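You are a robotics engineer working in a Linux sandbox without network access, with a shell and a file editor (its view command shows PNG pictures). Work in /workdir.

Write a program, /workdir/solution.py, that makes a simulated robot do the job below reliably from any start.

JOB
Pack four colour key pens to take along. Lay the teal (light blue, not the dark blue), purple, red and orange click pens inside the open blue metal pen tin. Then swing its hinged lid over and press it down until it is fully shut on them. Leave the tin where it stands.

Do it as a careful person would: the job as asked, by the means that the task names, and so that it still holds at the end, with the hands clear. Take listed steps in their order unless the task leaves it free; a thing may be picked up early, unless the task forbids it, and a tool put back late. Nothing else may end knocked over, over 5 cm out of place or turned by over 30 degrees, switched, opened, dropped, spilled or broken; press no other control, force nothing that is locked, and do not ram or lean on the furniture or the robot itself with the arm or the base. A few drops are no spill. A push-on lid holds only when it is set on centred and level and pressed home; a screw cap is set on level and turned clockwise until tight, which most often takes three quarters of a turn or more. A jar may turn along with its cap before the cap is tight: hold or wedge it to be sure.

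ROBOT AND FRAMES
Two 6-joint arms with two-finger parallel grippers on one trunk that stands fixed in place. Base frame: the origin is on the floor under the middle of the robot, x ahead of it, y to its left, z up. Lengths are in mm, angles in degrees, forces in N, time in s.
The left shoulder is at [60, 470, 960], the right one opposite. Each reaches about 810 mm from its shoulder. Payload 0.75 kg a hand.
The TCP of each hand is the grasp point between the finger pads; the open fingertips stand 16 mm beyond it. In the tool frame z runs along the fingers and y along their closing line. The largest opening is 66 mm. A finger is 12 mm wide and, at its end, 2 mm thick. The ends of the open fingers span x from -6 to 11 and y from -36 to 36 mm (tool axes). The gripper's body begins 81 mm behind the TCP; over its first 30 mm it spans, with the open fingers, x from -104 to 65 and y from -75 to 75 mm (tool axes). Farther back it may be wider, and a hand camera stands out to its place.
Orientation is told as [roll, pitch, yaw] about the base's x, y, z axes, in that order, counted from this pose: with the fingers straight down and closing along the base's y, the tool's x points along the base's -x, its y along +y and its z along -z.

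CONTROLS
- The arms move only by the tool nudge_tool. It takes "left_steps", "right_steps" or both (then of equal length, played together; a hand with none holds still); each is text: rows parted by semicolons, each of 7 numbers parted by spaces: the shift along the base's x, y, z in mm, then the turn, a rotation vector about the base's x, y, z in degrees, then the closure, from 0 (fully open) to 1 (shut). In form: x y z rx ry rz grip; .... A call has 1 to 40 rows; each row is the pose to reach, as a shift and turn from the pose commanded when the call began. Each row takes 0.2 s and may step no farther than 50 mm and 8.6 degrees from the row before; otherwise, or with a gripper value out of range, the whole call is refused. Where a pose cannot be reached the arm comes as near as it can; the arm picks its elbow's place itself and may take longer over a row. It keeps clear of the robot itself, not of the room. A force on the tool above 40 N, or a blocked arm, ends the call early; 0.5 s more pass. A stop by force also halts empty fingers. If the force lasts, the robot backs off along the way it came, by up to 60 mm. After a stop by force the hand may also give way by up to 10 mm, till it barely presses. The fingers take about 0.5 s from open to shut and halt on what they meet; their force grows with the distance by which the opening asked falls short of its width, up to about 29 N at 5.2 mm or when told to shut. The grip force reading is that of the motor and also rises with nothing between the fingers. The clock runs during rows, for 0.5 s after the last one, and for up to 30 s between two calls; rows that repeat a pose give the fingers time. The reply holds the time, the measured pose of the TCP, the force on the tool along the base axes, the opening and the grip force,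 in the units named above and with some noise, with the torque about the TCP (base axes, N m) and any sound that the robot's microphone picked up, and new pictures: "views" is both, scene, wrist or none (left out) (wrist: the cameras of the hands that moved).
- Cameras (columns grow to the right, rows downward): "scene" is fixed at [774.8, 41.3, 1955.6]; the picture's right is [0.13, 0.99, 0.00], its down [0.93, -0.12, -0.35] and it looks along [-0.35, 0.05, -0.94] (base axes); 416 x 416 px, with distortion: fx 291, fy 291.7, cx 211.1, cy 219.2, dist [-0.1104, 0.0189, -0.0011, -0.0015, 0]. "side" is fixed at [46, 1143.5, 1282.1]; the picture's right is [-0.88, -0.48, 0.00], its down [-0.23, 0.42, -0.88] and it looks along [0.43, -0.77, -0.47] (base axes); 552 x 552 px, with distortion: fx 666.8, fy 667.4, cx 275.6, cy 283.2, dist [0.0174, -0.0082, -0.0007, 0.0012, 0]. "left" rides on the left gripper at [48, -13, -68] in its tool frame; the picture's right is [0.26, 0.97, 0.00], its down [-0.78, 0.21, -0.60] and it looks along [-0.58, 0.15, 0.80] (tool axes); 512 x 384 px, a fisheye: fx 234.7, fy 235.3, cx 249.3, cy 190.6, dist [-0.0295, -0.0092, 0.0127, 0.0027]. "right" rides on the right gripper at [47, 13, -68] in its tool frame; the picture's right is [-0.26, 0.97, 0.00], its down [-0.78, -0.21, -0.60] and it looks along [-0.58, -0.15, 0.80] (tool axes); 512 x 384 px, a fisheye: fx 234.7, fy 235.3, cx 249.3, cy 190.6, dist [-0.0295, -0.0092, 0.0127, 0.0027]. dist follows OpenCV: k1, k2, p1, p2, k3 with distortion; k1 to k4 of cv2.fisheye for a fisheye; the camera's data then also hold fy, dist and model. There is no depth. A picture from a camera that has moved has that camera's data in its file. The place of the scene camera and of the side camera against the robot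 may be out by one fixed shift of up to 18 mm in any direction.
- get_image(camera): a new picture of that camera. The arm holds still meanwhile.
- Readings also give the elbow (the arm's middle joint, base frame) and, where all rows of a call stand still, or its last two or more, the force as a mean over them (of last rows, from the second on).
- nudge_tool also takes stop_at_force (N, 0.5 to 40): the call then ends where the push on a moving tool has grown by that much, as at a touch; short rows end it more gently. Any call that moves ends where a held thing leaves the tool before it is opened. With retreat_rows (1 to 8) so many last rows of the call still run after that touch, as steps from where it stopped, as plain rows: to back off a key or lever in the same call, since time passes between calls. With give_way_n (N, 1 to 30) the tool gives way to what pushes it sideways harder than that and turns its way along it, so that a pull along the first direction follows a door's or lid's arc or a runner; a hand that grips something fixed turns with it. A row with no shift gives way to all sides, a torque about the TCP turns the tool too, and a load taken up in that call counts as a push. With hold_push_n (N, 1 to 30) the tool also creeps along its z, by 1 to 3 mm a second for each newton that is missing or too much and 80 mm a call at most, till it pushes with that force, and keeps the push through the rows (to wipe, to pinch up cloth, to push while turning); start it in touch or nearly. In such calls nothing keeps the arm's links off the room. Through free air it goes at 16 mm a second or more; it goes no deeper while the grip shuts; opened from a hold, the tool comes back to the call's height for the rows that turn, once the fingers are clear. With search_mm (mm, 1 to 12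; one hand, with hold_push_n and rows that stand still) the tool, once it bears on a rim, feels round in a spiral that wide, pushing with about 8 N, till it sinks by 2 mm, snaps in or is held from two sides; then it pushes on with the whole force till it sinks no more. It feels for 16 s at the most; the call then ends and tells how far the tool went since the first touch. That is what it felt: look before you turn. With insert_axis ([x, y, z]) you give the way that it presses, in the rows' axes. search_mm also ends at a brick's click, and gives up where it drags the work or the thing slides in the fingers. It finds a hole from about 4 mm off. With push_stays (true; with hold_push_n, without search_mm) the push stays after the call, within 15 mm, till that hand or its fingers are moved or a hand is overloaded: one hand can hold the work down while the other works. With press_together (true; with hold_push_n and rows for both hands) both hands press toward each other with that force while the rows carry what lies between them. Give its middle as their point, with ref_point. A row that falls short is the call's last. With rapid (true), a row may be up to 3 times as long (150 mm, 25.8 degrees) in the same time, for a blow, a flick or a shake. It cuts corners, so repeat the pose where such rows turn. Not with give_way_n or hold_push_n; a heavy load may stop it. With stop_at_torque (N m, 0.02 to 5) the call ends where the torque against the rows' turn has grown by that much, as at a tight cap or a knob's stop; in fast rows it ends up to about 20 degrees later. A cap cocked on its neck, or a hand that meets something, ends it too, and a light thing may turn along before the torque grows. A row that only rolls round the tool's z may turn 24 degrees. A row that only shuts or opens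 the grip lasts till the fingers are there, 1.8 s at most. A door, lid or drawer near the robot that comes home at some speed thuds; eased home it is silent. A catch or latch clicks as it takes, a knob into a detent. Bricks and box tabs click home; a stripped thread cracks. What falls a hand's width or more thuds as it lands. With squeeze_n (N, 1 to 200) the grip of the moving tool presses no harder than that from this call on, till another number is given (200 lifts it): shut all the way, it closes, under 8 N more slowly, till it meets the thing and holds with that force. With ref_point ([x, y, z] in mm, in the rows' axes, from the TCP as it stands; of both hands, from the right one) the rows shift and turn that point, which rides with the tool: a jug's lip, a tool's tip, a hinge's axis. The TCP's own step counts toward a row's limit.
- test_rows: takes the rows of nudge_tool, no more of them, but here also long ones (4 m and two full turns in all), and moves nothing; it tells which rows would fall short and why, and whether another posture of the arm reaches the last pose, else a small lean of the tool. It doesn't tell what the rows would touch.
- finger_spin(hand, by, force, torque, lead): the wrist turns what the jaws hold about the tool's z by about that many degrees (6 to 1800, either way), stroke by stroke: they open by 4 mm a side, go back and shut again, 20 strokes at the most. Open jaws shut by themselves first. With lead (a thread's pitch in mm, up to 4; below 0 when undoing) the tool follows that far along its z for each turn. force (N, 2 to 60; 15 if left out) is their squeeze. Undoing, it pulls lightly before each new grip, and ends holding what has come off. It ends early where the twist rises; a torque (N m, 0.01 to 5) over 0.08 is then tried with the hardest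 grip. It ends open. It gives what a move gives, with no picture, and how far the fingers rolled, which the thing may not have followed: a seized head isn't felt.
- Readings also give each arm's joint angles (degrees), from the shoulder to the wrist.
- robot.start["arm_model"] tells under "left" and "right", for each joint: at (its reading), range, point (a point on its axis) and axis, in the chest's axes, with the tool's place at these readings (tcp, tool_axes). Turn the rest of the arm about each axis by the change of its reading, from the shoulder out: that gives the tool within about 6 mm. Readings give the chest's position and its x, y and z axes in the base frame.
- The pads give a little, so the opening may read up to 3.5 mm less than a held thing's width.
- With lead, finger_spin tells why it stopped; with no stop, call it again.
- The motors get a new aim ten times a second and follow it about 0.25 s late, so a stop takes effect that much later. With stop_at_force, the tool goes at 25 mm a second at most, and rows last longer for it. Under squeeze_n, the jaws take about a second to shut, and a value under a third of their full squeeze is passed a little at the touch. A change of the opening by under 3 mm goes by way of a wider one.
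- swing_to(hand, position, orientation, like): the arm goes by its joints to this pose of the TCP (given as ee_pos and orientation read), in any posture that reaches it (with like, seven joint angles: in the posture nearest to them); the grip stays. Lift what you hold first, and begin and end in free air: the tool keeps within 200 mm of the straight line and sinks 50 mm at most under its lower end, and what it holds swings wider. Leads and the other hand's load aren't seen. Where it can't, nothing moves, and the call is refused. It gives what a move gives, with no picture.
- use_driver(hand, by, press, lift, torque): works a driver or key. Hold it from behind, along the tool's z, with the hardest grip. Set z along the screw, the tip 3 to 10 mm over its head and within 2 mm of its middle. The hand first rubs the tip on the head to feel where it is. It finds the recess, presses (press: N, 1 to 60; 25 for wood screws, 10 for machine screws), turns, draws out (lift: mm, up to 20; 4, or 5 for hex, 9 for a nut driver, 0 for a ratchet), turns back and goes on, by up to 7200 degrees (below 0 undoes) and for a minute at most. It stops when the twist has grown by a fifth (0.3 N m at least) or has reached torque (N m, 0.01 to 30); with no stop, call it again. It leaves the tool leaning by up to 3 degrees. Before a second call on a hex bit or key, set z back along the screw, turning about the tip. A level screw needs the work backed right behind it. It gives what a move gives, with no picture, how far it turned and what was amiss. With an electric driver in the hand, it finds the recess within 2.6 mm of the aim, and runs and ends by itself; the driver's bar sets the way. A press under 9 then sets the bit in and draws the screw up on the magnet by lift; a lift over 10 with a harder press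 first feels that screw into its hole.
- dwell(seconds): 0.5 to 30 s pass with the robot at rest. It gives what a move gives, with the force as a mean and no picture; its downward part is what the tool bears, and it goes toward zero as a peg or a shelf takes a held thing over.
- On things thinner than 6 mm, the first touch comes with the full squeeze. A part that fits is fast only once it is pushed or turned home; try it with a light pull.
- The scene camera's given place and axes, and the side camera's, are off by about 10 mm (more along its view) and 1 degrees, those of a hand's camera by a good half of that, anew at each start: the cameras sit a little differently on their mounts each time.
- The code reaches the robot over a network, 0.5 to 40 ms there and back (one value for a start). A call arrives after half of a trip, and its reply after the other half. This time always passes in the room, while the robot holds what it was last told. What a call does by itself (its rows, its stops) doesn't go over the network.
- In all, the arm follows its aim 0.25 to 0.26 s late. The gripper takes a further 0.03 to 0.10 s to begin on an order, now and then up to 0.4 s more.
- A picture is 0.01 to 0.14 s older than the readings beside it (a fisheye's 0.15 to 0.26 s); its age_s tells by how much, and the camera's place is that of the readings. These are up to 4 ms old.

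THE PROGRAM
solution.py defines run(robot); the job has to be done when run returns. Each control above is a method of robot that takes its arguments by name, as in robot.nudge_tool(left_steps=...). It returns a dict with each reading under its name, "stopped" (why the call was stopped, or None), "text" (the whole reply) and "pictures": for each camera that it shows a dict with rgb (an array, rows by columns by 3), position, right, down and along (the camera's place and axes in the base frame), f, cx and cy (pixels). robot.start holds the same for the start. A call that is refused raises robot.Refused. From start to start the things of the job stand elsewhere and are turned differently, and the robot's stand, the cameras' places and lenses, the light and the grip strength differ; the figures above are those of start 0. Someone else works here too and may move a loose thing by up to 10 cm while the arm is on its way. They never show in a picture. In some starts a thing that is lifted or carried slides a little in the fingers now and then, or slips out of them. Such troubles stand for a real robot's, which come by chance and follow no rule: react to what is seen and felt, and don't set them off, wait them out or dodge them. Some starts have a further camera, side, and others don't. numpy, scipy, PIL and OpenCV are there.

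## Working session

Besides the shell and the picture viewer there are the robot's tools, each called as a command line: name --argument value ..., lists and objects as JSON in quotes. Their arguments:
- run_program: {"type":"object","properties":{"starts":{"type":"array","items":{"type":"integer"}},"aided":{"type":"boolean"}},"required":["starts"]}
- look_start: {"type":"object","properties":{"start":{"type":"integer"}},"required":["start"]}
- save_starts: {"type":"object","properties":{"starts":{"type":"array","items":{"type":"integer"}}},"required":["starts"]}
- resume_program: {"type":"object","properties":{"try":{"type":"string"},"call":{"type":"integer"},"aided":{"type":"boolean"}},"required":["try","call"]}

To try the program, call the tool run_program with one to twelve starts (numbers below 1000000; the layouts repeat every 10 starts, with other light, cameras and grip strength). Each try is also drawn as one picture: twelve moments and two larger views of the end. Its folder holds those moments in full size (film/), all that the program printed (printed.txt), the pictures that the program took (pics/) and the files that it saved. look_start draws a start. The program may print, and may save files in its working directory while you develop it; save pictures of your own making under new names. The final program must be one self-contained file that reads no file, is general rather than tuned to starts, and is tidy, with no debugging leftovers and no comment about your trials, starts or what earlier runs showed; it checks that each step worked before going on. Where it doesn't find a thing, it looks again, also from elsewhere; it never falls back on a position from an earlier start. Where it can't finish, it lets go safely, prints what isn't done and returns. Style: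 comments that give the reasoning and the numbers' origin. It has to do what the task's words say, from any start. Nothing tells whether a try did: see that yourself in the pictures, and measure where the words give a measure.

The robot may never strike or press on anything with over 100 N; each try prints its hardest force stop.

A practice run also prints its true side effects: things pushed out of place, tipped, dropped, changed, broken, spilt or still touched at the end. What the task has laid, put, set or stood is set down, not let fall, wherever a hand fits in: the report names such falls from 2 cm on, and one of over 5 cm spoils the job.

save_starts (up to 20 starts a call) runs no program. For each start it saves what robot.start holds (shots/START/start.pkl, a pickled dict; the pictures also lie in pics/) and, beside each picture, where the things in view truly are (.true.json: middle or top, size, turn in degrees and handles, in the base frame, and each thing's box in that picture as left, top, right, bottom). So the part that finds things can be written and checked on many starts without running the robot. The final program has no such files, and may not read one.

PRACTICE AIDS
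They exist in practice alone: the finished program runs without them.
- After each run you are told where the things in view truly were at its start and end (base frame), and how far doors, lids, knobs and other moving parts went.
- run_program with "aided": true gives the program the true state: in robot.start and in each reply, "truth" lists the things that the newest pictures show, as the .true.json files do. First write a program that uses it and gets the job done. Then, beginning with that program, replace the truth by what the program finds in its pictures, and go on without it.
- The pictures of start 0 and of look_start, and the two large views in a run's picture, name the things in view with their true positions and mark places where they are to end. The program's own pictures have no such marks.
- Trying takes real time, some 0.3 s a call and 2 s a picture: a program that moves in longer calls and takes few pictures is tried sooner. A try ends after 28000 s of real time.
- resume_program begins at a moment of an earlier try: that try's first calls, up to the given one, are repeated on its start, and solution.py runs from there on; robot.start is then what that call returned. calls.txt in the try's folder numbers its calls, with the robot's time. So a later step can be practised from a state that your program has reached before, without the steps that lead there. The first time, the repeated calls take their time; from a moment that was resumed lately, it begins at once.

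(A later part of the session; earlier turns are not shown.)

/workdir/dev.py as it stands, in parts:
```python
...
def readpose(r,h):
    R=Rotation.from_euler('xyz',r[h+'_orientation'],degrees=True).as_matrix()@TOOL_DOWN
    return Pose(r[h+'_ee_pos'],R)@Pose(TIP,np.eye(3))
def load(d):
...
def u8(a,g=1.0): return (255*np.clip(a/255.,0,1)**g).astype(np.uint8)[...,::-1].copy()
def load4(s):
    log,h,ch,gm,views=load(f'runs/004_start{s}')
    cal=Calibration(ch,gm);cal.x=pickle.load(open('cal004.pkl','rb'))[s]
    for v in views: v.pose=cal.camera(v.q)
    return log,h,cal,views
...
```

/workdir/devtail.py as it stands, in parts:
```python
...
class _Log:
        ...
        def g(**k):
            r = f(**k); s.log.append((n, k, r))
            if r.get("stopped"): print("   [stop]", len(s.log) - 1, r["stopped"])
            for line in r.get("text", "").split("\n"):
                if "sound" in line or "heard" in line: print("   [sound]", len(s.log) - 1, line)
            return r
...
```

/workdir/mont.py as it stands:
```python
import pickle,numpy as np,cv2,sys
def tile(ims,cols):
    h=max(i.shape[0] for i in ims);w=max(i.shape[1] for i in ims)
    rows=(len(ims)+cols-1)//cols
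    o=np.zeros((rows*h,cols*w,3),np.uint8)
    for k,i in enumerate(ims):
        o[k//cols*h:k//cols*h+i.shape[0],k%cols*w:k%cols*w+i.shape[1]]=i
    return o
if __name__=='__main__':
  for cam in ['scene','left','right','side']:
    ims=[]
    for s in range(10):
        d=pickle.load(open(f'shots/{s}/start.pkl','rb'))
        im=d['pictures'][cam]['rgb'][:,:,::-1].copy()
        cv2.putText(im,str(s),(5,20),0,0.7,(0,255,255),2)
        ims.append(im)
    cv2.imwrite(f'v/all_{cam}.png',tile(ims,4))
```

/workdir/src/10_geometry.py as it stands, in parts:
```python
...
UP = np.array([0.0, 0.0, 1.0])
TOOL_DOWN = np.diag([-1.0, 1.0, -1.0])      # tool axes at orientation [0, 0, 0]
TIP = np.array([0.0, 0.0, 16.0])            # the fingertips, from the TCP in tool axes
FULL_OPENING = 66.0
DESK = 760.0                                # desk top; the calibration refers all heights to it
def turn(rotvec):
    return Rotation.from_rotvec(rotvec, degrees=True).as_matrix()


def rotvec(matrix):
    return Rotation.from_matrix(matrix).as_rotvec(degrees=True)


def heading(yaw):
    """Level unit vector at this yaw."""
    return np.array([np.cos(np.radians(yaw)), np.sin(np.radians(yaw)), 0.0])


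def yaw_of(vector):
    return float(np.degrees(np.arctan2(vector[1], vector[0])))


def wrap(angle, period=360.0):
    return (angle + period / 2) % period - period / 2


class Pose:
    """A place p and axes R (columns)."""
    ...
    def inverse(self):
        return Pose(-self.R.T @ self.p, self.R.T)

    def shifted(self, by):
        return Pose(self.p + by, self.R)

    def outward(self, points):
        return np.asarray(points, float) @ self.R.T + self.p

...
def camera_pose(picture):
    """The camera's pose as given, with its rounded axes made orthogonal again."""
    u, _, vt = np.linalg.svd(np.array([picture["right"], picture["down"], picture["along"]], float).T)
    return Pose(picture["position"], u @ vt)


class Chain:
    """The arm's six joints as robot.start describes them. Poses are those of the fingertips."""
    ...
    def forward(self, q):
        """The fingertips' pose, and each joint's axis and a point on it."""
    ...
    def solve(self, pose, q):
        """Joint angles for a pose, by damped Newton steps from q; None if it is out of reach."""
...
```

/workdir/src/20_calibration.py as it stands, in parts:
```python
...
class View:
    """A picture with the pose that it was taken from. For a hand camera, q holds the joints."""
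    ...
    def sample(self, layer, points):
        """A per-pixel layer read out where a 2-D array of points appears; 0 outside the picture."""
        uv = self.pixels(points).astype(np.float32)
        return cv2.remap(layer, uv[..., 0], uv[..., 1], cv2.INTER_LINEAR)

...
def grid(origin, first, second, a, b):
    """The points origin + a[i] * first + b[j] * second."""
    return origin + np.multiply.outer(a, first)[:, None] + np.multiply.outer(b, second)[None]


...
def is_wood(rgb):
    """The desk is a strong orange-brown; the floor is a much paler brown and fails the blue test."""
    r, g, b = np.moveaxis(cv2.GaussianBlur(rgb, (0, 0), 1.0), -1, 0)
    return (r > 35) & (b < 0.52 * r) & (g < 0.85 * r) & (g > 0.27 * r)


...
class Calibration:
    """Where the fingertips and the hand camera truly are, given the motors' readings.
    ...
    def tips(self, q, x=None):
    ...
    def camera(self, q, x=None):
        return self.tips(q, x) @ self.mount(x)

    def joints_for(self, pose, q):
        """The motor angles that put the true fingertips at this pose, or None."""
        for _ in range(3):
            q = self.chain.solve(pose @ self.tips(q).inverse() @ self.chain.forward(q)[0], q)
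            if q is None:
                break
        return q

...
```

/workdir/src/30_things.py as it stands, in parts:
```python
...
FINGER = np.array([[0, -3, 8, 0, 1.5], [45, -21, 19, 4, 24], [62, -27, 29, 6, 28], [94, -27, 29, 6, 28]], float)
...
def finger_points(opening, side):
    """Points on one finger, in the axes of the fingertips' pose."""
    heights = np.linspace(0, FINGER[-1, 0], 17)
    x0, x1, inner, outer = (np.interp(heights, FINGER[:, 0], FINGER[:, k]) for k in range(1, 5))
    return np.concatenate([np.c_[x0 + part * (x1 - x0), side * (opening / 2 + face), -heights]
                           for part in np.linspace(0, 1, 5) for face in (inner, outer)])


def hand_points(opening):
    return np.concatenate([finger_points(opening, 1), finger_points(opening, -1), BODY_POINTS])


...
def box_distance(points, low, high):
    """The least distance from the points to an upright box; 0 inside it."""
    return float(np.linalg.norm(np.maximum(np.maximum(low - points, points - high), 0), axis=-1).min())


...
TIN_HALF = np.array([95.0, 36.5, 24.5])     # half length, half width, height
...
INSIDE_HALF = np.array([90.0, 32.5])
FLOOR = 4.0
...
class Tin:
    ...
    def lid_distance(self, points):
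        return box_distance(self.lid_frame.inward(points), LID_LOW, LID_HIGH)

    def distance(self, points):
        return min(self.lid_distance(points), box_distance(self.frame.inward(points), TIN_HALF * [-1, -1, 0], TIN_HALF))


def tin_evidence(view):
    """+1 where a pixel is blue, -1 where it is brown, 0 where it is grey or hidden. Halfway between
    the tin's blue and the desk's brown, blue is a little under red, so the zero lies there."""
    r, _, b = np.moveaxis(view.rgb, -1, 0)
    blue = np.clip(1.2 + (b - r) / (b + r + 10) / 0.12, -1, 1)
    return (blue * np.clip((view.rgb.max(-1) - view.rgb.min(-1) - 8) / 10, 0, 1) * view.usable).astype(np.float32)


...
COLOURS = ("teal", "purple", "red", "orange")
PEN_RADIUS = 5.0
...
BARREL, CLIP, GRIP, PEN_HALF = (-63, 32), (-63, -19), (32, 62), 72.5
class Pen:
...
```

View /workdir/v/a.png

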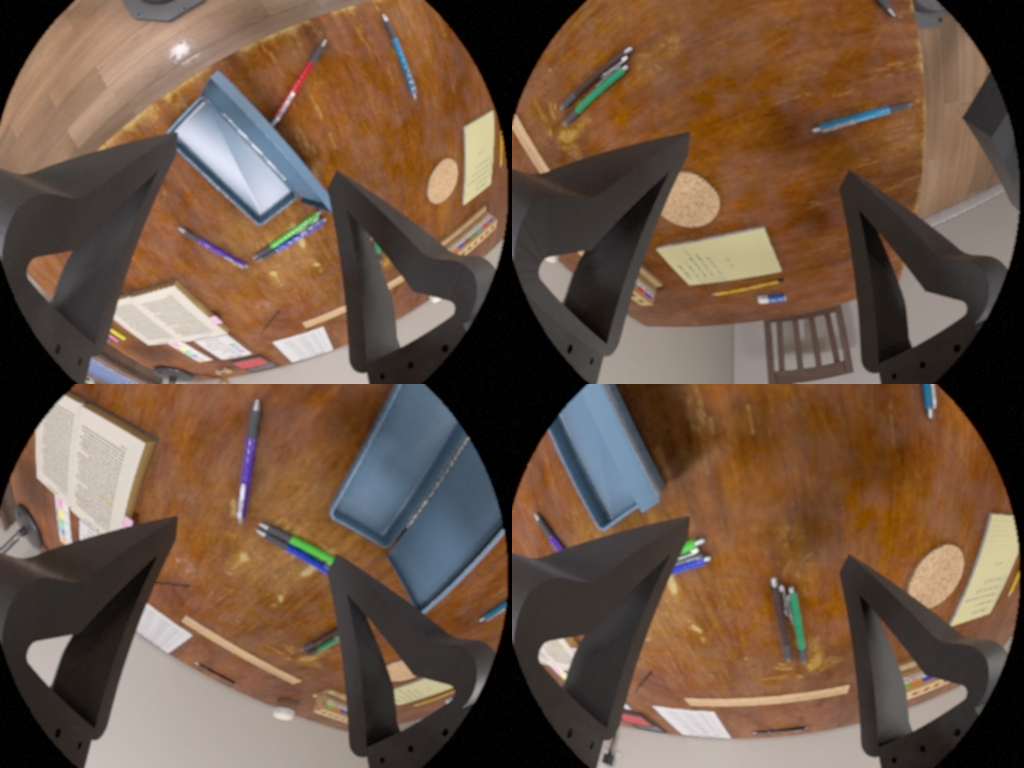

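```bash
cd /workdir; cat > t8.py <<'E'
from dev import *
import matplotlib
E
python3 -c "import matplotlib" ; cat > t8.py <<'E'
from dev import *
np.set_printoptions(precision=2,suppress=True,linewidth=220)
TCP=Pose(-TIP,np.eye(3))
def moves(d):
    log=pickle.load(open(d+'/log.pkl','rb'));s=log[0][2]
    h='left' if any('left_steps' in l[1] for l in log) else 'right'
    ch=Chain(s,h);cmd=readpose(s,h)@TCP;qp=np.array(s[h+'_joint angles'])[ch.used];out=[]
    for k,(n,a,r) in enumerate(log[1:],1):
        if n!='nudge_tool': continue
        rows=np.array([[float(x) for x in t.split()] for t in a[h+'_steps'].split(';')])
        if r['stopped']: break
        P=[Pose(cmd.p+w[:3],turn(w[3:6])@cmd.R) for w in rows]
        q=ch.solve(readpose(r,h),np.array(r[h+'_joint angles'])[ch.used])
        qc=ch.solve(P[-1]@TCP.inverse(),q)
        mv=[i for i in range(len(rows)) if np.abs(rows[i,:6]-rows[-1,:6]).max()>1e-3]
        qb=ch.solve((P[mv[-1]] if mv else cmd)@TCP.inverse(),qc)
        cmd=P[-1]
        if qc is None or qb is None: continue
        rp,ax,pts=ch.forward(q)
        lev=np.sum(np.cross(rp.p-100*rp.R[:,2]-pts,-UP)*ax,axis=1)/1000
        out.append((k,qc-qb,q-qp,q-qc,lev,(readpose(r,h)@TCP).p-cmd.p));qp=q
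    return out
if __name__=='__main__':
  for d in ['runs/004_start0','runs/004_start1','runs/005_start0']:
    print(d)
    for k,last,tot,lag,lev,e in moves(d): print(k,'last',np.sign(last).astype(int),'tot',tot.round(0),'lag',lag,'lev',lev[1:3],'e',e.round(1))
E
python3 t8.py
```

```text
runs/004_start0
1 last [-1  1 -1 -1  1 -1] tot [-28.  41. -37.   0.   5. -24.] lag [-0.08 -0.08  0.46  0.31 -0.39  0.06] lev [0.44 0.28] e [-0.5 -0.5 -1.8]
4 last [-1  1 -1 -1  1  1] tot [-25.   4.  -5.  -0.   7.  -0.] lag [-0.14 -0.03  0.23  0.12 -0.1  -0.29] lev [0.45 0.27] e [-0.8  0.4 -0.9]
7 last [-1 -1  1 -1 -1 -1] tot [-20. -11.  20.   0.  -8.  -0.] lag [-0.02  1.2   0.39  0.19 -0.08 -0.37] lev [0.39 0.26] e [-0.2 -1.  -9.4]
10 last [ 1  1 -1 -1 -1  1] tot [ 15.   9.  -9.  -1. -16.  70.] lag [ 0.12 -0.23  0.91 -0.44 -0.1   0.02] lev [0.47 0.29] e [-3.4 -1.6 -2.8]
13 last [ 1  1 -1 -1 -1  1] tot [ 15.  15. -23.  -0. -11.  71.] lag [ 0.24  0.37 -0.19 -0.68  1.37  0.53] lev [0.57 0.34] e [-3.5 -1.6 -4.2]
16 last [ 1  1 -1 -1  1 -1] tot [ 15.   0.   2.   0.  -3. -80.] lag [-0.04  0.22  0.53 -0.48 -0.26  0.44] lev [0.57 0.34] e [-1.4  1.8 -5.4]
19 last [-1 -1  1 -1  1 -1] tot [ -15.  -13.   20.    1.   15. -131.] lag [-0.13  2.19  0.05  0.65  0.41 -0.25] lev [0.47 0.29] e [ -1.9  -1.8 -18.1]
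22 last [ 1  1 -1  1  1  1] tot [ 20.  13. -27.  -0.  17.  50.] lag [-0.35 -0.35  1.29  0.42 -0.45 -0.31] lev [0.53 0.29] e [-2.8  1.7 -3.3]
25 last [-1  1 -1  1 -1 -1] tot [-10.   7.  -0.  -0. -35. -80.] lag [-0.08  0.34  0.11  0.44  1.49 -0.33] lev [0.6  0.34] e [-5.3 -1.2 -6.6]
28 last [-1 -1  1  1  1  1] tot [-15.  -8.  15.  -0.  18. 100.] lag [ 0.14  2.22  0.18  0.3  -0.19 -0.2 ] lev [0.52 0.29] e [ -1.3  -3.1 -21. ]
31 last [-1 -1  1  1 -1  1] tot [-25. -31.  47.  -1. -17.  60.] lag [ 0.36  0.95  0.4  -0.46  0.16  0.18] lev [0.36 0.26] e [-1.9 -3.4 -7.7]
34 last [ 1  1 -1  1  1 -1] tot [ 39.  42. -68.   1.  10. -60.] lag [-0.2  -0.56  2.25  0.21 -1.39 -0.05] lev [0.6  0.33] e [-3.   1.  -6.5]
runs/004_start1
1 last [-1  1 -1 -1  1  1] tot [-12.  38. -30.  -0.   2.   1.] lag [ 0.18 -0.4   1.09  0.04 -0.7  -0.35] lev [0.44 0.28] e [-1.7  1.9 -2.5]
4 last [-1  1 -1 -1  1  1] tot [-25.   4.  -5.   0.   6.   0.] lag [ 0.09 -0.61  1.5   0.11 -0.88 -0.32] lev [0.45 0.27] e [-1.6  2.6 -2.7]
7 last [-1 -1  1 -1 -1 -1] tot [-20. -10.  18.  -0.  -7.   0.] lag [ 0.14  1.61 -0.26 -0.    0.15 -0.01] lev [0.4  0.26] e [ 1.5 -0.7 -9.2]
10 last [ 1  1 -1 -1 -1  1] tot [ 15.   9.  -9.  -0. -15.  70.] lag [ 0.05  0.13  0.23 -0.42  0.77  0.08] lev [0.47 0.29] e [-3.5  1.8 -2.2]
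13 last [ 1  1 -1 -1 -1  1] tot [ 15.  15. -23.  -0. -11.  70.] lag [ 0.12  1.01 -1.1  -0.63  2.05  0.46] lev [0.57 0.34] e [-3.   0.7 -5.9]
16 last [ 1  1 -1 -1  1 -1] tot [ 15.  -0.   4.  -0.  -4. -80.] lag [ 0.06  0.48  1.19 -0.8  -0.47  0.97] lev [0.57 0.33] e [ -3.6  -1.  -12. ]
19 last [-1 -1  1 -1  1 -1] tot [ -15.  -13.   19.    1.   15. -131.] lag [-0.19  2.11 -0.23  0.76  0.19 -0.4 ] lev [0.47 0.29] e [  0.3   1.  -16.1]
22 last [ 1  1 -1  1  1  1] tot [ 20.  13. -27.  -0.  17.  50.] lag [-0.3  -0.57  1.85  0.25 -0.95 -0.45] lev [0.52 0.29] e [-3.2 -1.4 -4.2]
25 last [-1  1 -1  1 -1 -1] tot [-10.   7.  -1.   1. -35. -80.] lag [-0.23  0.48 -0.09  1.11  1.34 -0.65] lev [0.6  0.34] e [-3.8  2.2 -6.6]
28 last [-1 -1  1  1  1  1] tot [-15.  -8.  15.  -1.  18. 101.] lag [ 0.14  2.04  0.26 -0.1  -0.5   0.02] lev [0.52 0.29] e [ -0.8   1.7 -19.8]
31 last [-1 -1  1  1 -1  1] tot [-25. -30.  46.  -1. -16.  60.] lag [ 0.6   1.31 -0.19 -0.82  0.54  0.44] lev [0.36 0.26] e [ 0.   2.3 -7.3]
34 last [ 1  1 -1  1  1 -1] tot [ 39.  42. -68.   1.  10. -60.] lag [-0.08 -0.42  1.94  0.06 -1.12  0.15] lev [0.6  0.33] e [-2.8  0.2 -6.3]
runs/005_start0
1 last [-1  1 -1  1  1 -1] tot [-52.   4. -11.   0.   7. -52.] lag [ 0.07 -0.03 -0.11  0.4   0.24  0.22] lev [0.27 0.3 ] e [ 0.3 -1.8  0.7]
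2 last [-1 -1  1 -1 -1 -1] tot [  2.   9.  -4. -30.  -3. -61.] lag [-0.44  0.35 -1.16  0.86  0.98 -0.7 ] lev [0.32 0.3 ] e [ 0.1 -0.2  2.6]
3 last [-1  1  1 -1 -1 -1] tot [-24.   5.  15.  -1. -30. -10.] lag [-0.08 -0.49 -0.54  1.3   1.36 -1.01] lev [0.36 0.3 ] e [-0.6 -3.6  3.9]
6 last [ 1 -1 -1  1  1  1] tot [  6.  -1. -22.  32.  33.  54.] lag [-0.48  1.89  0.33  0.45  0.04 -0.71] lev [0.34 0.29] e [  1.5   3.2 -12.7]
7 last [ 1  1  1 -1  1  1] tot [ 18.  -4.   7. -30.  -5.  46.] lag [-0.38  0.34 -0.28  0.76 -0.58 -0.82] lev [0.32 0.3 ] e [ 2.8  1.2 -1.8]
8 last [-1  1  1 -1 -1 -1] tot [-24.   5.  15.  -2. -29. -10.] lag [ 0.08 -0.54 -0.25  0.7   0.3  -0.63] lev [0.36 0.31] e [ 1.4 -1.7  3.8]
11 last [ 1  1 -1  1  1 -1] tot [  6.  -3. -22.  32.  34. -35.] lag [-0.44 -0.07  0.33  0.44  0.44 -0.09] lev [0.33 0.3 ] e [-2.6 -1.1 -1.3]
12 last [ 1 -1  1 -1 -1 -1] tot [  18.    0.    6.  -31.   -2. -131.] lag [ 0.12  2.79 -1.83  0.16  2.41  3.2 ] lev [0.33 0.29] e [ 4.1  0.4 -6.2]
13 last [-1  1  1 -1 -1 -1] tot [-2. -1.  3. -0. -4. -0.] lag [ 22.15  -3.77 -13.28   1.81  28.81  12.6 ] lev [0.33 0.29] e [  69.3 -107.    90.5]
16 last [ 1 -1  1  1 -1  1] tot [  5.   7. -35.  31.  26. 156.] lag [ 21.07   7.18 -25.72   0.81  20.16  25.04] lev [0.34 0.27] e [  72.4 -102.    86.2]Traceback (most recent call last):
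  File "<string>", line 1, in <module>
    import matplotlib
ModuleNotFoundError: No module named 'matplotlib'
```

```bash
cd /workdir; sed -i '/self.last = misses/d' src/20_calibration.py
python3 - <<'E'
import re
p='/workdir/src/30_things.py';s=open(p).read()
s=s.replace("heights = np.linspace(0, FINGER[-1, 0], 17)","heights = np.r_[0:45:2.5, 45:95:7]")
s=s.replace('''    def distance(self, points):
        return min(self.lid_distance(points), box_distance(self.frame.inward(points), TIN_HALF * [-1, -1, 0], TIN_HALF))
''','''    def distance(self, points):
        return min(self.lid_distance(points), box_distance(self.frame.inward(points), TIN_HALF * [-1, -1, 0], TIN_HALF))

    def wall_distance(self, points):
        """How far points in or over the tin stay from its two long walls."""
        _, y, z = self.frame.inward(points).T
        return float(np.hypot(np.maximum(INSIDE_HALF[1] - abs(y), 0), np.maximum(z - TIN_HALF[2], 0)).min())

    def holds(self, point):
        return bool(np.all(abs(self.frame.inward(point)[:2]) < TIN_HALF[:2]))
''')
open(p,'w').write(s)
E
cat > src/40_arm.py <<'E'

# ---------------------------------------------------------------- the arm

TCP = Pose(-TIP, np.eye(3))                 # the TCP, from the fingertips
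WRIST = 216.0                               # from the fingertips back to the wrist's centre
# With the wrist farther than this from the shoulder the elbow is nearly straight, and the joints'
# friction alone reads as a force near the 40 N stop.
REACH = 572.0
# The open lid is 100 mm high, and the arm runs up to 26 mm under its command when it lifts.
TRAVEL = DESK + 145


class Trouble(Exception):
    """A step did not go as planned; the text says what was seen or felt."""


def tool_axes(yaw, lean=0.0, roll=0.0):
    """The tool over a level line at this yaw, closing across it, with the camera looking along it.
    Lean tips the wrist forward along the line; roll tips it to the line's right."""
    return turn(yaw * UP) @ turn([roll, 0, 0]) @ turn([0, lean, 0]) @ TOOL_DOWN


class Arm:
    """One arm, steered in true poses of the fingertips."""

    def __init__(self, robot, hand):
        self.robot, self.hand, self.chain = robot, hand, Chain(robot.start, hand)
        self._note(robot.start)
        self.command, self.closure, self.holding = self.read, 0.0, False
        self.lag = np.zeros(6)              # shift and turn that the soft joints lose on the way down
        self.calibration = Calibration(self.chain, self.read.inverse() @ camera_pose(robot.start["pictures"][hand]))

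    def _note(self, reply):
        axes = Rotation.from_euler("xyz", reply[self.hand + "_orientation"], degrees=True).as_matrix() @ TOOL_DOWN
        self.read = Pose(reply[self.hand + "_ee_pos"], axes) @ TCP.inverse()
        self.q = self._solve(self.read, np.array(reply[self.hand + "_joint angles"])[self.chain.used])
        self.opening, self.text = reply[self.hand + "_gripper_width"], reply["text"]

    def _solve(self, read, q):
        """The joint readings are rounded too coarsely for a camera, so they are fitted to the pose."""
        solved = self.chain.solve(read, q)
        return q if solved is None else solved

    @property
    def pose(self):
        return self.calibration.tips(self.q)

    def overreach(self, pose):
        return np.linalg.norm(pose.p - WRIST * pose.R[:, 2] - self.chain.shoulder) - REACH

    def within_reach(self, pose):
        """The pose, drawn level toward the shoulder as far as is needed."""
        inward = -heading(yaw_of(pose.p - WRIST * pose.R[:, 2] - self.chain.shoulder))
        for _ in range(3):
            pose = pose.shifted(max(self.overreach(pose), 0) * inward)
        return pose

    def joints(self, pose, margin=0.0):
        """Motor angles for a pose with the elbow up; None if a joint comes within the margin of its limit."""
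        q, shoulder = self.chain.at.copy(), self.chain.shoulder
        now, axes, _ = self.chain.forward(q)
        q[0] += axes[0] @ UP * wrap(yaw_of(pose.p - shoulder) - yaw_of(now.p - shoulder))
        now, axes, _ = self.chain.forward(q)
        q[5] += axes[5] @ rotvec(pose.R @ now.R.T)
        q = self.calibration.joints_for(pose, q)
        if q is None:
            return None
        q[5] = wrap(q[5])
        low, high = self.chain.limits.T
        return q if np.all((q > low + margin) & (q < high - margin)) else None

    def can_reach(self, *poses):
        return all(self.overreach(pose) < 1 and self.joints(pose, margin=8.0) is not None for pose in poses)

    def _play(self, poses, rest):
        """One call through these read poses; returns whether it ran to its end."""
        origin = self.command @ TCP
        rows = [np.r_[(pose @ TCP).p - origin.p, rotvec(pose.R @ origin.R.T), self.closure]
                for pose in poses + poses[-1:] * rest]
        steps = ";".join(" ".join(f"{number:.3f}" for number in row) for row in rows)
        reply = self.robot.nudge_tool(**{self.hand + "_steps": steps}, views="none")
        self._note(reply)
        self.command = self.read if reply["stopped"] else poses[-1]
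        # The pads give by up to 3.5 mm on a 10 mm pen; with less between them they are empty.
        if self.holding and self.opening < 4.0:
            self.holding = False
            raise Trouble("the pen left the fingers")
        return not reply["stopped"]

    def move(self, pose, step=28.0, rest=1):
        """Go straight to a pose, by so many mm a row. The tool turns as the joints would take it,
        which keeps the last joint off its limit."""
        goal = self.joints(pose)
        if goal is None:
            raise Trouble("a pose was out of reach")
        end = self.chain.forward(goal)[0].p + self.lag[:3]
        for _ in range(3):
            start, q = self.command, self.q
            skew = rotvec(start.R @ self.chain.forward(q)[0].R.T)

            def at(t):
                axes = self.chain.forward(q + t * (goal - q))[0].R
                return Pose(start.p + t * (end - start.p), turn(skew + t * (self.lag[3:] - skew)) @ axes)

            probes = [at(t) for t in np.linspace(0, 1, 9)]
            angle = 8 * max(np.linalg.norm(rotvec(b.R @ a.R.T)) for a, b in zip(probes, probes[1:]))
            count = int(max(np.linalg.norm(end - start.p) / step, angle / 7.0)) + 1
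            poses = [at(k / count) for k in range(1, count + 1)]
            # 20 rows turn by 140 degrees at most, so that their rotation vectors stay unambiguous.
            if all(self._play(poses[k:k + 20], rest * (k + 20 >= count)) for k in range(0, count, 20)):
                return
        raise Trouble("the arm was stopped by force three times on one way")

    def miss(self, pose):
        now = self.pose
        return np.r_[pose.p - now.p, rotvec(pose.R @ now.R.T)]

    def lower(self, pose, direction, heights):
        """Come down on a pose in stages, learning the lag from each. While the arm keeps going
        down its friction stays the same, so the next stage ends within about 1 mm."""
        for stage, height in enumerate(heights):
            aim = pose.shifted(height * direction)
            self.move(aim, step=np.clip(np.linalg.norm(aim.p - self.pose.p) / 4, 4, 20), rest=2)
            miss = self.miss(aim)
            if stage > 0 and miss[2] < -6:
                raise Trouble("the fingers met something on the way down")
            self.lag += miss

    def grip(self, opening):
        self.closure, self.holding = 1 - opening / FULL_OPENING, False
        self._play([self.command], rest=2)

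    def look(self):
        """A picture from the hand camera, once the arm is at rest: it is up to 0.26 s old."""
        self._note(self.robot.dwell(seconds=0.5))
        picture = self.robot.get_image(camera=self.hand)["pictures"][self.hand]
        read = camera_pose(picture) @ self.calibration.given_mount.inverse()
        view = View(picture, self._solve(read, self.q), self.opening)
        view.pose = self.calibration.camera(view.q)
        return view
E
cat > src/50_plans.py <<'E'


# ---------------------------------------------------------------- plans

PAD = np.array([2.5, 0.0, 0.0])             # middle of the fingertips' edge, which spans x from -3 to 8
APPROACH_OPENING = 30.0                     # 10 mm of play on each side; the camera still sees the whole pen
RELEASE_OPENING = 14.0
NEAR = 25.0                                 # height of the last look before a grasp
LEANS = range(-28, 29, 7)


def pinch_depth(R):
    """How far a pen's axis lies behind the fingertips when they pinch it and reach what it lies on."""
    return (PEN_RADIUS - 5.5 * abs(R[2, 0]) - 6.5 * abs(R[2, 1])) / -R[2, 2]


def shortfall(have, want):
    return max(0.0, 1 - have / want) ** 2


class Grasp:
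    """A way to pick a pen up: where along it, and the tool's heading, lean and roll."""

    def __init__(self, station, flip, lean, roll, slant):
        self.station, self.flip, self.lean, self.roll, self.slant = station, flip, lean, roll, slant

    def pose(self, pen):
        R = tool_axes(pen.yaw + self.flip, self.lean, self.roll)
        return Pose(pen.middle + self.station * pen.along + pinch_depth(R) * R[:, 2] - R @ PAD, R)

    def direction(self, pen):
        """The way up from the pen, in the plane between the fingers."""
        return tool_axes(pen.yaw + self.flip, 0, self.roll) @ -UP

    def way(self, arm, pen, tin):
        """The poses at the pen, just over it and at travel height. The slant leads out from under the open lid."""
        at = self.pose(pen)
        near = at.shifted(NEAR * self.direction(pen))
        return at, near, arm.within_reach(near.shifted((TRAVEL - near.p[2]) * (UP + self.slant * tin.frame.R[:, 1])))

    def clearance(self, arm, pen, tin):
        at, near, over = self.way(arm, pen, tin)
        hand = at.outward(hand_points(APPROACH_OPENING))
        shifts = [near.p - at.p + part * (over.p - near.p) for part in np.linspace(0, 0.7, 6)]
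        return min(tin.distance(hand), *(min(tin.distance(hand + shift),
                                             tin.lid_distance(pen.points() + shift)) for shift in shifts))


def cluttered(view, pen, station):
    """The share of the two places where the fingers land that is seen to be other than bare desk."""
    spots = grid(pen.middle + station * pen.along - 3 * UP, pen.along, np.cross(UP, pen.along),
                 np.arange(-10.0, 11, 2), np.r_[-22:-10:2.0, 12:24:2.0])
    return float(view.sample((~is_wood(view.rgb) * view.usable).astype(np.float32), spots).mean())


def plan_grasp(arm, pen, tin, view=None):
    """The most upright grasp near the pen's middle that reaches the pen, clears the tin and lets the pen be laid in."""
    stations = {station: ((station - 3) / 30) ** 2 + 0.7 * (station < CLIP[1] + 8) for station in range(-37, 46, 10)}
    if view is not None:
        stations = {station: cost + 10 * cluttered(view, pen, station) for station, cost in stations.items()}
    options = [(cost + (lean / 22) ** 2 + (roll / 11) ** 2, Grasp(station, flip, lean, roll, 0.0))
               for station, cost in stations.items() for flip in (0, 180) for lean in LEANS for roll in range(-24, 25, 4)]
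    best, least = None, np.inf
    for cost, grasp in sorted(options, key=lambda option: option[0]):
        if cost >= least:
            break
        at = grasp.pose(pen)
        if arm.overreach(at) > 0 or pinch_depth(at.R) < 0.8:
            continue
        # With the camera on the shoulder's side, the last joint is near the middle of its range.
        cost += 0.2 * (wrap(pen.yaw + grasp.flip - yaw_of(at.p - arm.chain.shoulder)) / 180) ** 2
        for slant in (0.0, 0.3, 0.6):
            option = Grasp(grasp.station, grasp.flip, grasp.lean, grasp.roll, slant)
            room = option.clearance(arm, pen, tin)
            total = cost + slant + 20 * shortfall(room, 18)
            if total < least and arm.can_reach(*option.way(arm, pen, tin)[::2]):
                best, least = option, total
            if room > 18:
                break
    if best is None:
        raise Trouble("no grasp reaches the pen")
    return best


class Hold:
    """A pen in the fingers: its middle in the tool's axes, and the tool's lean that keeps it level."""

    def __init__(self, middle, lean):
        self.middle, self.lean = middle, lean

    def pose(self, tin, flip, lane, roll):
        """The pen on the tin's floor, along it and so far toward the hinge; roll tips the wrist away from the lid."""
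        R = tool_axes(tin.yaw + flip, self.lean, -roll if flip else roll)
        return Pose(tin.frame.outward([0, lane, FLOOR + PEN_RADIUS]) - R @ self.middle, R)


def plan_lanes(arm, hold, tin):
    """The tool's heading over the tin, and the roll for each lane that the hand fits into.
    The wedge-shaped fingers must pass the rim, and the 154 mm wide rail the open lid."""
    hand, plans = hand_points(RELEASE_OPENING), []
    for flip in (0, 180):
        rolls = [roll for roll in range(0, 25, 3) if arm.can_reach(hold.pose(tin, flip, 0, roll))]
        lanes = {}
        for lane in range(-18, 19):
            rooms = []
            for roll in rolls:
                points = hold.pose(tin, flip, lane, roll).outward(hand)
                rooms.append((min(tin.wall_distance(points), tin.lid_distance(points) / 2, 5) - roll / 30, roll))
            if rooms and max(rooms)[0] > 1.5:
                lanes[lane] = max(rooms)[1]
        twist = abs(wrap(tin.yaw + flip - yaw_of(tin.frame.p - arm.chain.shoulder)))
        plans.append((len(lanes) - twist / 45, flip, lanes))
    _, flip, lanes = max(plans)
    if not lanes:
        raise Trouble("the hand does not fit into the tin")
    return flip, lanes
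E
cat > t9.py <<'E'
from dev import *
class FR:
    def __init__(s,st): s.start=st
for s in range(10):
    log=pickle.load(open(f'runs/004_start{s}/log.pkl','rb'));st=log[0][2]
    T={t['name']:t for t in st['truth'] if 'centre' in t}
    tt=T['pen tin'];h='left' if tt['centre'][1]>0 else 'right'
    arm=Arm(FR(st),h);tin=Tin(*tt['centre'][:2],tt['yaw'])
    for k in COLOURS:
        t=T[k+' click pen'];pen=Pen(np.array(t['centre'])-2.5*heading(t['yaw']),t['yaw'])
        t0=time.time();g=plan_grasp(arm,pen,tin);t1=time.time()
        at=g.pose(pen);hold=Hold(at.inward(pen.middle),g.lean)
        flip,lanes=plan_lanes(arm,hold,tin)
        print(s,k,vars(g),'room %.0f depth %.1f'%(g.clearance(arm,pen,tin),pinch_depth(at.R)),'| flip',flip,min(lanes),max(lanes),[lanes[l] for l in sorted(lanes)][::6],'%.1f %.1f'%(t1-t0,time.time()-t1))
E
python3 t9.py
```

```text
0 teal {'station': 3, 'flip': 180, 'lean': 0, 'roll': 0, 'slant': 0.0} room 151 depth 5.0 | flip 0 -10 17 [3, 9, 9, 15, 24] 0.0 0.3
0 purple {'station': 13, 'flip': 180, 'lean': -21, 'roll': -16, 'slant': 0.0} room 36 depth 1.5 | flip 0 -5 16 [9, 15, 18, 24] 0.1 0.2
0 red {'station': 3, 'flip': 180, 'lean': -7, 'roll': 0, 'slant': 0.3} room 18 depth 4.4 | flip 0 -8 17 [6, 9, 12, 21, 24] 0.5 0.2
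0 orange {'station': 3, 'flip': 0, 'lean': -7, 'roll': 0, 'slant': 0.0} room 66 depth 4.4 | flip 0 -8 17 [6, 9, 12, 21, 24] 0.0 0.2
1 teal {'station': -7, 'flip': 0, 'lean': -14, 'roll': 12, 'slant': 0.0} room 102 depth 2.5 | flip 180 -8 17 [6, 12, 15, 21, 24] 0.0 0.3
1 purple {'station': 3, 'flip': 180, 'lean': 0, 'roll': 0, 'slant': 0.0} room 85 depth 5.0 | flip 180 -10 17 [3, 9, 9, 15, 24] 0.0 0.3
1 red {'station': 3, 'flip': 0, 'lean': 0, 'roll': 0, 'slant': 0.0} room 97 depth 5.0 | flip 180 -10 17 [3, 9, 9, 15, 24] 0.0 0.3
1 orange {'station': -7, 'flip': 0, 'lean': -7, 'roll': 0, 'slant': 0.3} room 16 depth 4.4 | flip 180 -8 17 [6, 9, 12, 21, 24] 1.4 0.3
2 teal {'station': 3, 'flip': 180, 'lean': 0, 'roll': 0, 'slant': 0.0} room 47 depth 5.0 | flip 0 -10 17 [3, 9, 9, 15, 24] 0.0 0.3
2 purple {'station': 3, 'flip': 0, 'lean': 0, 'roll': 0, 'slant': 0.0} room 197 depth 5.0 | flip 0 -10 17 [3, 9, 9, 15, 24] 0.0 0.3
2 red {'station': 23, 'flip': 180, 'lean': -21, 'roll': 0, 'slant': 0.0} room 112 depth 3.2 | flip 0 -4 16 [9, 15, 18, 24] 0.0 0.3
2 orange {'station': 3, 'flip': 0, 'lean': 0, 'roll': 0, 'slant': 0.0} room 76 depth 5.0 | flip 0 -10 17 [3, 9, 9, 15, 24] 0.0 0.3
3 teal {'station': 3, 'flip': 0, 'lean': 0, 'roll': 0, 'slant': 0.0} room 257 depth 5.0 | flip 0 -10 17 [3, 9, 9, 15, 24] 0.0 0.3
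3 purple {'station': -7, 'flip': 180, 'lean': 21, 'roll': 8, 'slant': 0.0} room 50 depth 2.3 | flip 0 -4 15 [9, 15, 18] 0.0 0.3
3 red {'station': 3, 'flip': 0, 'lean': 0, 'roll': 0, 'slant': 0.0} room 85 depth 5.0 | flip 0 -10 17 [3, 9, 9, 15, 24] 0.0 0.3
3 orange {'station': 3, 'flip': 0, 'lean': 0, 'roll': 0, 'slant': 0.0} room 103 depth 5.0 | flip 0 -10 17 [3, 9, 9, 15, 24] 0.0 0.3
4 teal {'station': 13, 'flip': 0, 'lean': 14, 'roll': 12, 'slant': 0.0} room 118 depth 2.5 | flip 180 -8 16 [6, 12, 15, 21, 24] 0.0 0.3
4 purple {'station': 3, 'flip': 180, 'lean': 0, 'roll': 0, 'slant': 0.0} room 99 depth 5.0 | flip 180 -10 17 [3, 9, 9, 15, 24] 0.0 0.3
4 red {'station': 3, 'flip': 0, 'lean': 0, 'roll': 0, 'slant': 0.0} room 75 depth 5.0 | flip 180 -10 17 [3, 9, 9, 15, 24] 0.0 0.3
4 orange {'station': 3, 'flip': 0, 'lean': 0, 'roll': 0, 'slant': 0.0} room 31 depth 5.0 | flip 180 -10 17 [3, 9, 9, 15, 24] 0.0 0.3
5 teal {'station': 3, 'flip': 0, 'lean': 0, 'roll': 0, 'slant': 0.0} room 44 depth 5.0 | flip 180 -10 17 [3, 9, 9, 15, 24] 0.0 0.3
5 purple {'station': 23, 'flip': 180, 'lean': -21, 'roll': -4, 'slant': 0.0} room 0 depth 2.8 | flip 180 -4 16 [9, 15, 18, 24] 1.7 0.3
5 red {'station': 3, 'flip': 180, 'lean': 0, 'roll': 0, 'slant': 0.0} room 135 depth 5.0 | flip 180 -10 17 [3, 9, 9, 15, 24] 0.0 0.3
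5 orange {'station': 3, 'flip': 0, 'lean': 7, 'roll': -4, 'slant': 0.3} room 0 depth 3.9 | flip 180 -8 17 [6, 9, 12, 21, 24] 8.9 0.3
6 teal {'station': -7, 'flip': 180, 'lean': 28, 'roll': -8, 'slant': 0.0} room 56 depth 1.8 | flip 180 8 14 [18, 24] 0.1 0.3
6 purple {'station': 3, 'flip': 180, 'lean': 0, 'roll': 0, 'slant': 0.0} room 103 depth 5.0 | flip 180 -10 17 [3, 9, 9, 15, 24] 0.1 0.4
6 red {'station': 3, 'flip': 0, 'lean': 7, 'roll': 0, 'slant': 0.0} room 133 depth 4.4 | flip 180 -8 16 [6, 9, 12, 21, 24] 0.0 0.3
6 orange {'station': 3, 'flip': 180, 'lean': -7, 'roll': 0, 'slant': 0.0} room 23 depth 4.4 | flip 180 -8 17 [6, 9, 12, 21, 24] 0.2 0.3
7 teal {'station': 3, 'flip': 180, 'lean': 0, 'roll': 0, 'slant': 0.0} room 139 depth 5.0 | flip 180 -10 17 [3, 9, 9, 15, 24] 0.0 0.3
7 purple {'station': -7, 'flip': 180, 'lean': 21, 'roll': -8, 'slant': 0.0} room 60 depth 2.3 | flip 180 -4 15 [9, 15, 18] 0.0 0.3
7 red {'station': 3, 'flip': 0, 'lean': 0, 'roll': 0, 'slant': 0.0} room 51 depth 5.0 | flip 180 -10 17 [3, 9, 9, 15, 24] 0.0 0.3
7 orange {'station': 13, 'flip': 0, 'lean': 14, 'roll': 0, 'slant': 0.0} room 57 depth 3.8 | flip 180 -7 16 [6, 12, 15, 21] 0.0 0.3
8 teal {'station': 3, 'flip': 0, 'lean': 0, 'roll': 0, 'slant': 0.0} room 112 depth 5.0 | flip 180 -10 17 [3, 9, 9, 15, 24] 0.0 0.2
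8 purple {'station': -7, 'flip': 0, 'lean': -21, 'roll': 0, 'slant': 0.0} room 32 depth 3.2 | flip 180 -4 16 [9, 15, 18, 24] 0.1 0.2
8 red {'station': 3, 'flip': 0, 'lean': 0, 'roll': 0, 'slant': 0.0} room 150 depth 5.0 | flip 180 -10 17 [3, 9, 9, 15, 24] 0.0 0.3
8 orange {'station': 3, 'flip': 180, 'lean': -14, 'roll': 12, 'slant': 0.0} room 102 depth 2.5 | flip 180 -8 17 [6, 12, 15, 21, 24] 0.1 0.3
9 teal {'station': 13, 'flip': 0, 'lean': 21, 'roll': 4, 'slant': 0.0} room 40 depth 2.8 | flip 0 -1 14 [12, 15, 21] 0.1 0.3
9 purple {'station': 3, 'flip': 180, 'lean': 0, 'roll': 0, 'slant': 0.0} room 60 depth 5.0 | flip 0 -10 17 [3, 9, 9, 15, 24] 0.0 0.5
9 red {'station': 23, 'flip': 180, 'lean': -14, 'roll': 0, 'slant': 0.3} room 18 depth 3.8 | flip 0 -8 16 [6, 12, 15, 21, 24] 2.5 0.3
9 orange {'station': 3, 'flip': 0, 'lean': 0, 'roll': 0, 'slant': 0.0} room 107 depth 5.0 | flip 0 -10 17 [3, 9, 9, 15, 24] 0.0 0.3
```

```bash
cd /workdir; cat > t10.py <<'E'
from dev import *
class FR:
    def __init__(s,st): s.start=st
for s,k in [(5,'purple'),(5,'orange')]:
    log=pickle.load(open(f'runs/004_start{s}/log.pkl','rb'));st=log[0][2]
    T={t['name']:t for t in st['truth'] if 'centre' in t}
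    tt=T['pen tin'];h='left' if tt['centre'][1]>0 else 'right'
    arm=Arm(FR(st),h);tin=Tin(*tt['centre'][:2],tt['yaw'])
    t=T[k+' click pen'];pen=Pen(np.array(t['centre'])-2.5*heading(t['yaw']),t['yaw'])
    res=[]
    for station in range(-47,56,10):
      for flip in (0,180):
        for lean in LEANS:
          for roll in range(-24,25,4):
            g=Grasp(station,flip,lean,roll,0);at=g.pose(pen)
            o=arm.overreach(at)
            if o<15: res.append((round(tin.distance(at.outward(hand_points(30))),1),round(o),station,flip,lean,roll,round(pinch_depth(at.R),1)))
    print(s,k)
    for r in sorted([r for r in res if r[1]<=0],reverse=True)[:10]: print(r)
    print()
    for r in sorted(res,reverse=True)[:6]: print(r)
print(arm.chain.points)
E
python3 t10.py; python3 -c "
from dev import *
log,h,cal,views=load4(5)
cv2.imwrite('v/a.png',tile([u8(v.rgb,.7) for v in [views[0],views[5],views[7],views[8]]],2))"
```

```text
5 purple
(0.0, 0, 53, 0, 14, -4, np.float64(3.3))
(0.0, 0, 43, 180, -7, -20, np.float64(2.3))
(0.0, 0, 43, 180, -14, -4, np.float64(3.3))
(0.0, 0, 33, 180, -21, 4, np.float64(2.8))
(0.0, 0, 33, 180, -28, 16, np.float64(0.9))
(0.0, 0, 23, 180, -14, -16, np.float64(2.1))
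(0.0, 0, 13, 180, -14, -24, np.float64(1.3))
(0.0, 0, 13, 0, 21, 4, np.float64(2.8))
(0.0, 0, 13, 0, 14, 20, np.float64(1.7))
(0.0, -1, 43, 180, -28, 20, np.float64(0.4))

(10.2, 12, -47, 180, -28, -24, np.float64(-0.0))
(3.2, 15, 23, 0, 7, 20, np.float64(2.3))
(3.1, 10, 23, 0, 7, 24, np.float64(1.9))
(1.4, 7, -37, 180, -28, -20, np.float64(0.4))
(1.2, 12, -37, 180, -28, -16, np.float64(0.9))
(0.9, 1, 33, 0, 7, 24, np.float64(1.9))
5 orange
(19.3, -8, -37, 180, -7, 24, np.float64(1.9))
(17.8, -5, -37, 180, -7, 20, np.float64(2.3))
(16.8, -23, -47, 180, -14, 24, np.float64(1.3))
(16.6, 0, 13, 0, -7, -8, np.float64(3.5))
(16.6, -3, 13, 0, -7, -12, np.float64(3.1))
(16.2, -3, -37, 180, -7, 16, np.float64(2.7))
(15.3, -21, -47, 180, -14, 20, np.float64(1.7))
(14.6, 0, -37, 180, -7, 12, np.float64(3.1))
(13.8, -18, -47, 180, -14, 16, np.float64(2.1))
(13.3, -6, 13, 0, -7, -16, np.float64(2.7))

(29.0, 2, -47, 180, -7, 24, np.float64(1.9))
(27.5, 4, -47, 180, -7, 20, np.float64(2.3))
(25.9, 7, -47, 180, -7, 16, np.float64(2.7))
(24.3, 10, -47, 180, -7, 12, np.float64(3.1))
(22.8, 13, -47, 180, -7, 8, np.float64(3.5))
(21.4, 13, 3, 0, -7, -4, np.float64(3.9))
[[  60.   469.8  911.9]
 [  60.   469.8  959.9]
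 [   9.2  489.  1260.9]
 [ 195.   418.8 1284.7]
 [ 287.8  383.7 1296.7]
 [ 287.   384.2 1191.9]]
```

View /workdir/v/a.png

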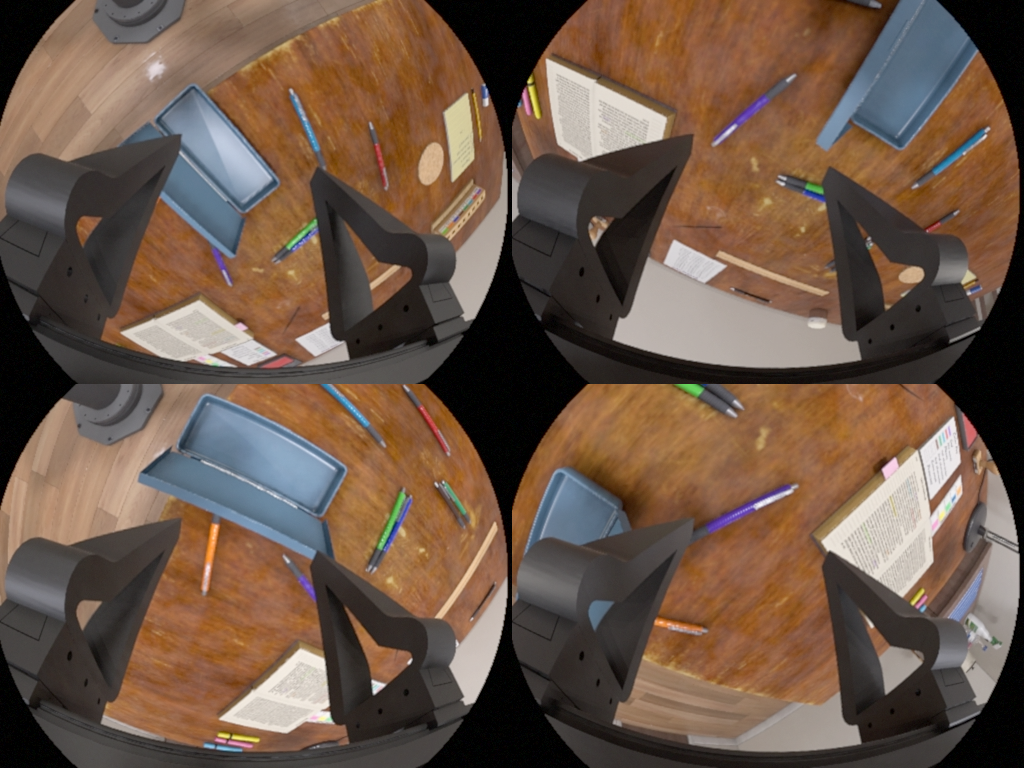

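```bash
cd /workdir; cat > t10.py <<'E'
from dev import *
import itertools
class FR:
    def __init__(s,st): s.start=st
rows=[]
for d in sorted(glob.glob('runs/*')):
    log=pickle.load(open(d+'/log.pkl','rb'));st=log[0][2]
    h='left' if any('left_steps' in l[1] for l in log) else 'right'
    arm=Arm(FR(st),h)
    for n,a,r in log[1:]:
        if n=='nudge_tool':
            arm._note(r);o=arm.overreach(arm.read)
            if o>-25 or r['stopped']: rows.append((round(o),d[5:],round(arm.q[2]),r[h+'_contact_force'],round(np.linalg.norm(r[h+'_contact_force'])),(r['stopped'] or '')[:60]))
for r in sorted(rows)[-45:]: print(r)
for s,k in [(5,'purple')]:
    log=pickle.load(open(f'runs/004_start{s}/log.pkl','rb'));st=log[0][2]
    T={t['name']:t for t in st['truth'] if 'centre' in t}
    tt=T['pen tin'];h='left' if tt['centre'][1]>0 else 'right'
    arm=Arm(FR(st),h);tin=Tin(*tt['centre'][:2],tt['yaw'])
    t=T[k+' click pen'];pen=Pen(np.array(t['centre'])-2.5*heading(t['yaw']),t['yaw'])
    res=[];H=hand_points(30)
    for station,flip,skew,lean,roll in itertools.product(range(-47,56,10),(0,180),(-30,-15,0,15,30),range(-35,36,7),range(-32,33,4)):
            g=Grasp(station,flip+skew,lean,roll,0);at=g.pose(pen)
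            o=arm.overreach(at)
            if -10<o<25 and pinch_depth(at.R)>0.8: res.append((round(tin.distance(at.outward(H)),1),round(o),station,flip,skew,lean,roll,round(float(pinch_depth(at.R)),1)))
    for lim in (0,8,16,24):
        print(lim)
        for r in sorted([r for r in res if r[1]<=lim],reverse=True)[:4]: print('  ',r)
E
python3 t10.py
```

```text
Traceback (most recent call last):
  File "/workdir/t10.py", line 8, in <module>
    h='left' if any('left_steps' in l[1] for l in log) else 'right'
                ~~~^^^^^^^^^^^^^^^^^^^^^^^^^^^^^^^^^^^
  File "/workdir/t10.py", line 8, in <genexpr>
    h='left' if any('left_steps' in l[1] for l in log) else 'right'
                    ^^^^^^^^^^^^^^^^^^^^
TypeError: argument of type 'NoneType' is not iterable
```

```bash
cd /workdir; sed -i "s/in l\[1\] for l in log/in (l[1] or {}) for l in log/" t10.py; python3 t10.py
```

```text
Traceback (most recent call last):
  File "/workdir/t10.py", line 8, in <module>
    h='left' if any('left_steps' in (l[1] or {}) for l in log) else 'right'
                ~~~^^^^^^^^^^^^^^^^^^^^^^^^^^^^^^^^^^^^^^^^^^^
  File "/workdir/t10.py", line 8, in <genexpr>
    h='left' if any('left_steps' in (l[1] or {}) for l in log) else 'right'
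                    ^^^^^^^^^^^^^^^^^^^^^^^^^^^^
ValueError: The truth value of an array with more than one element is ambiguous. Use a.any() or a.all()
```

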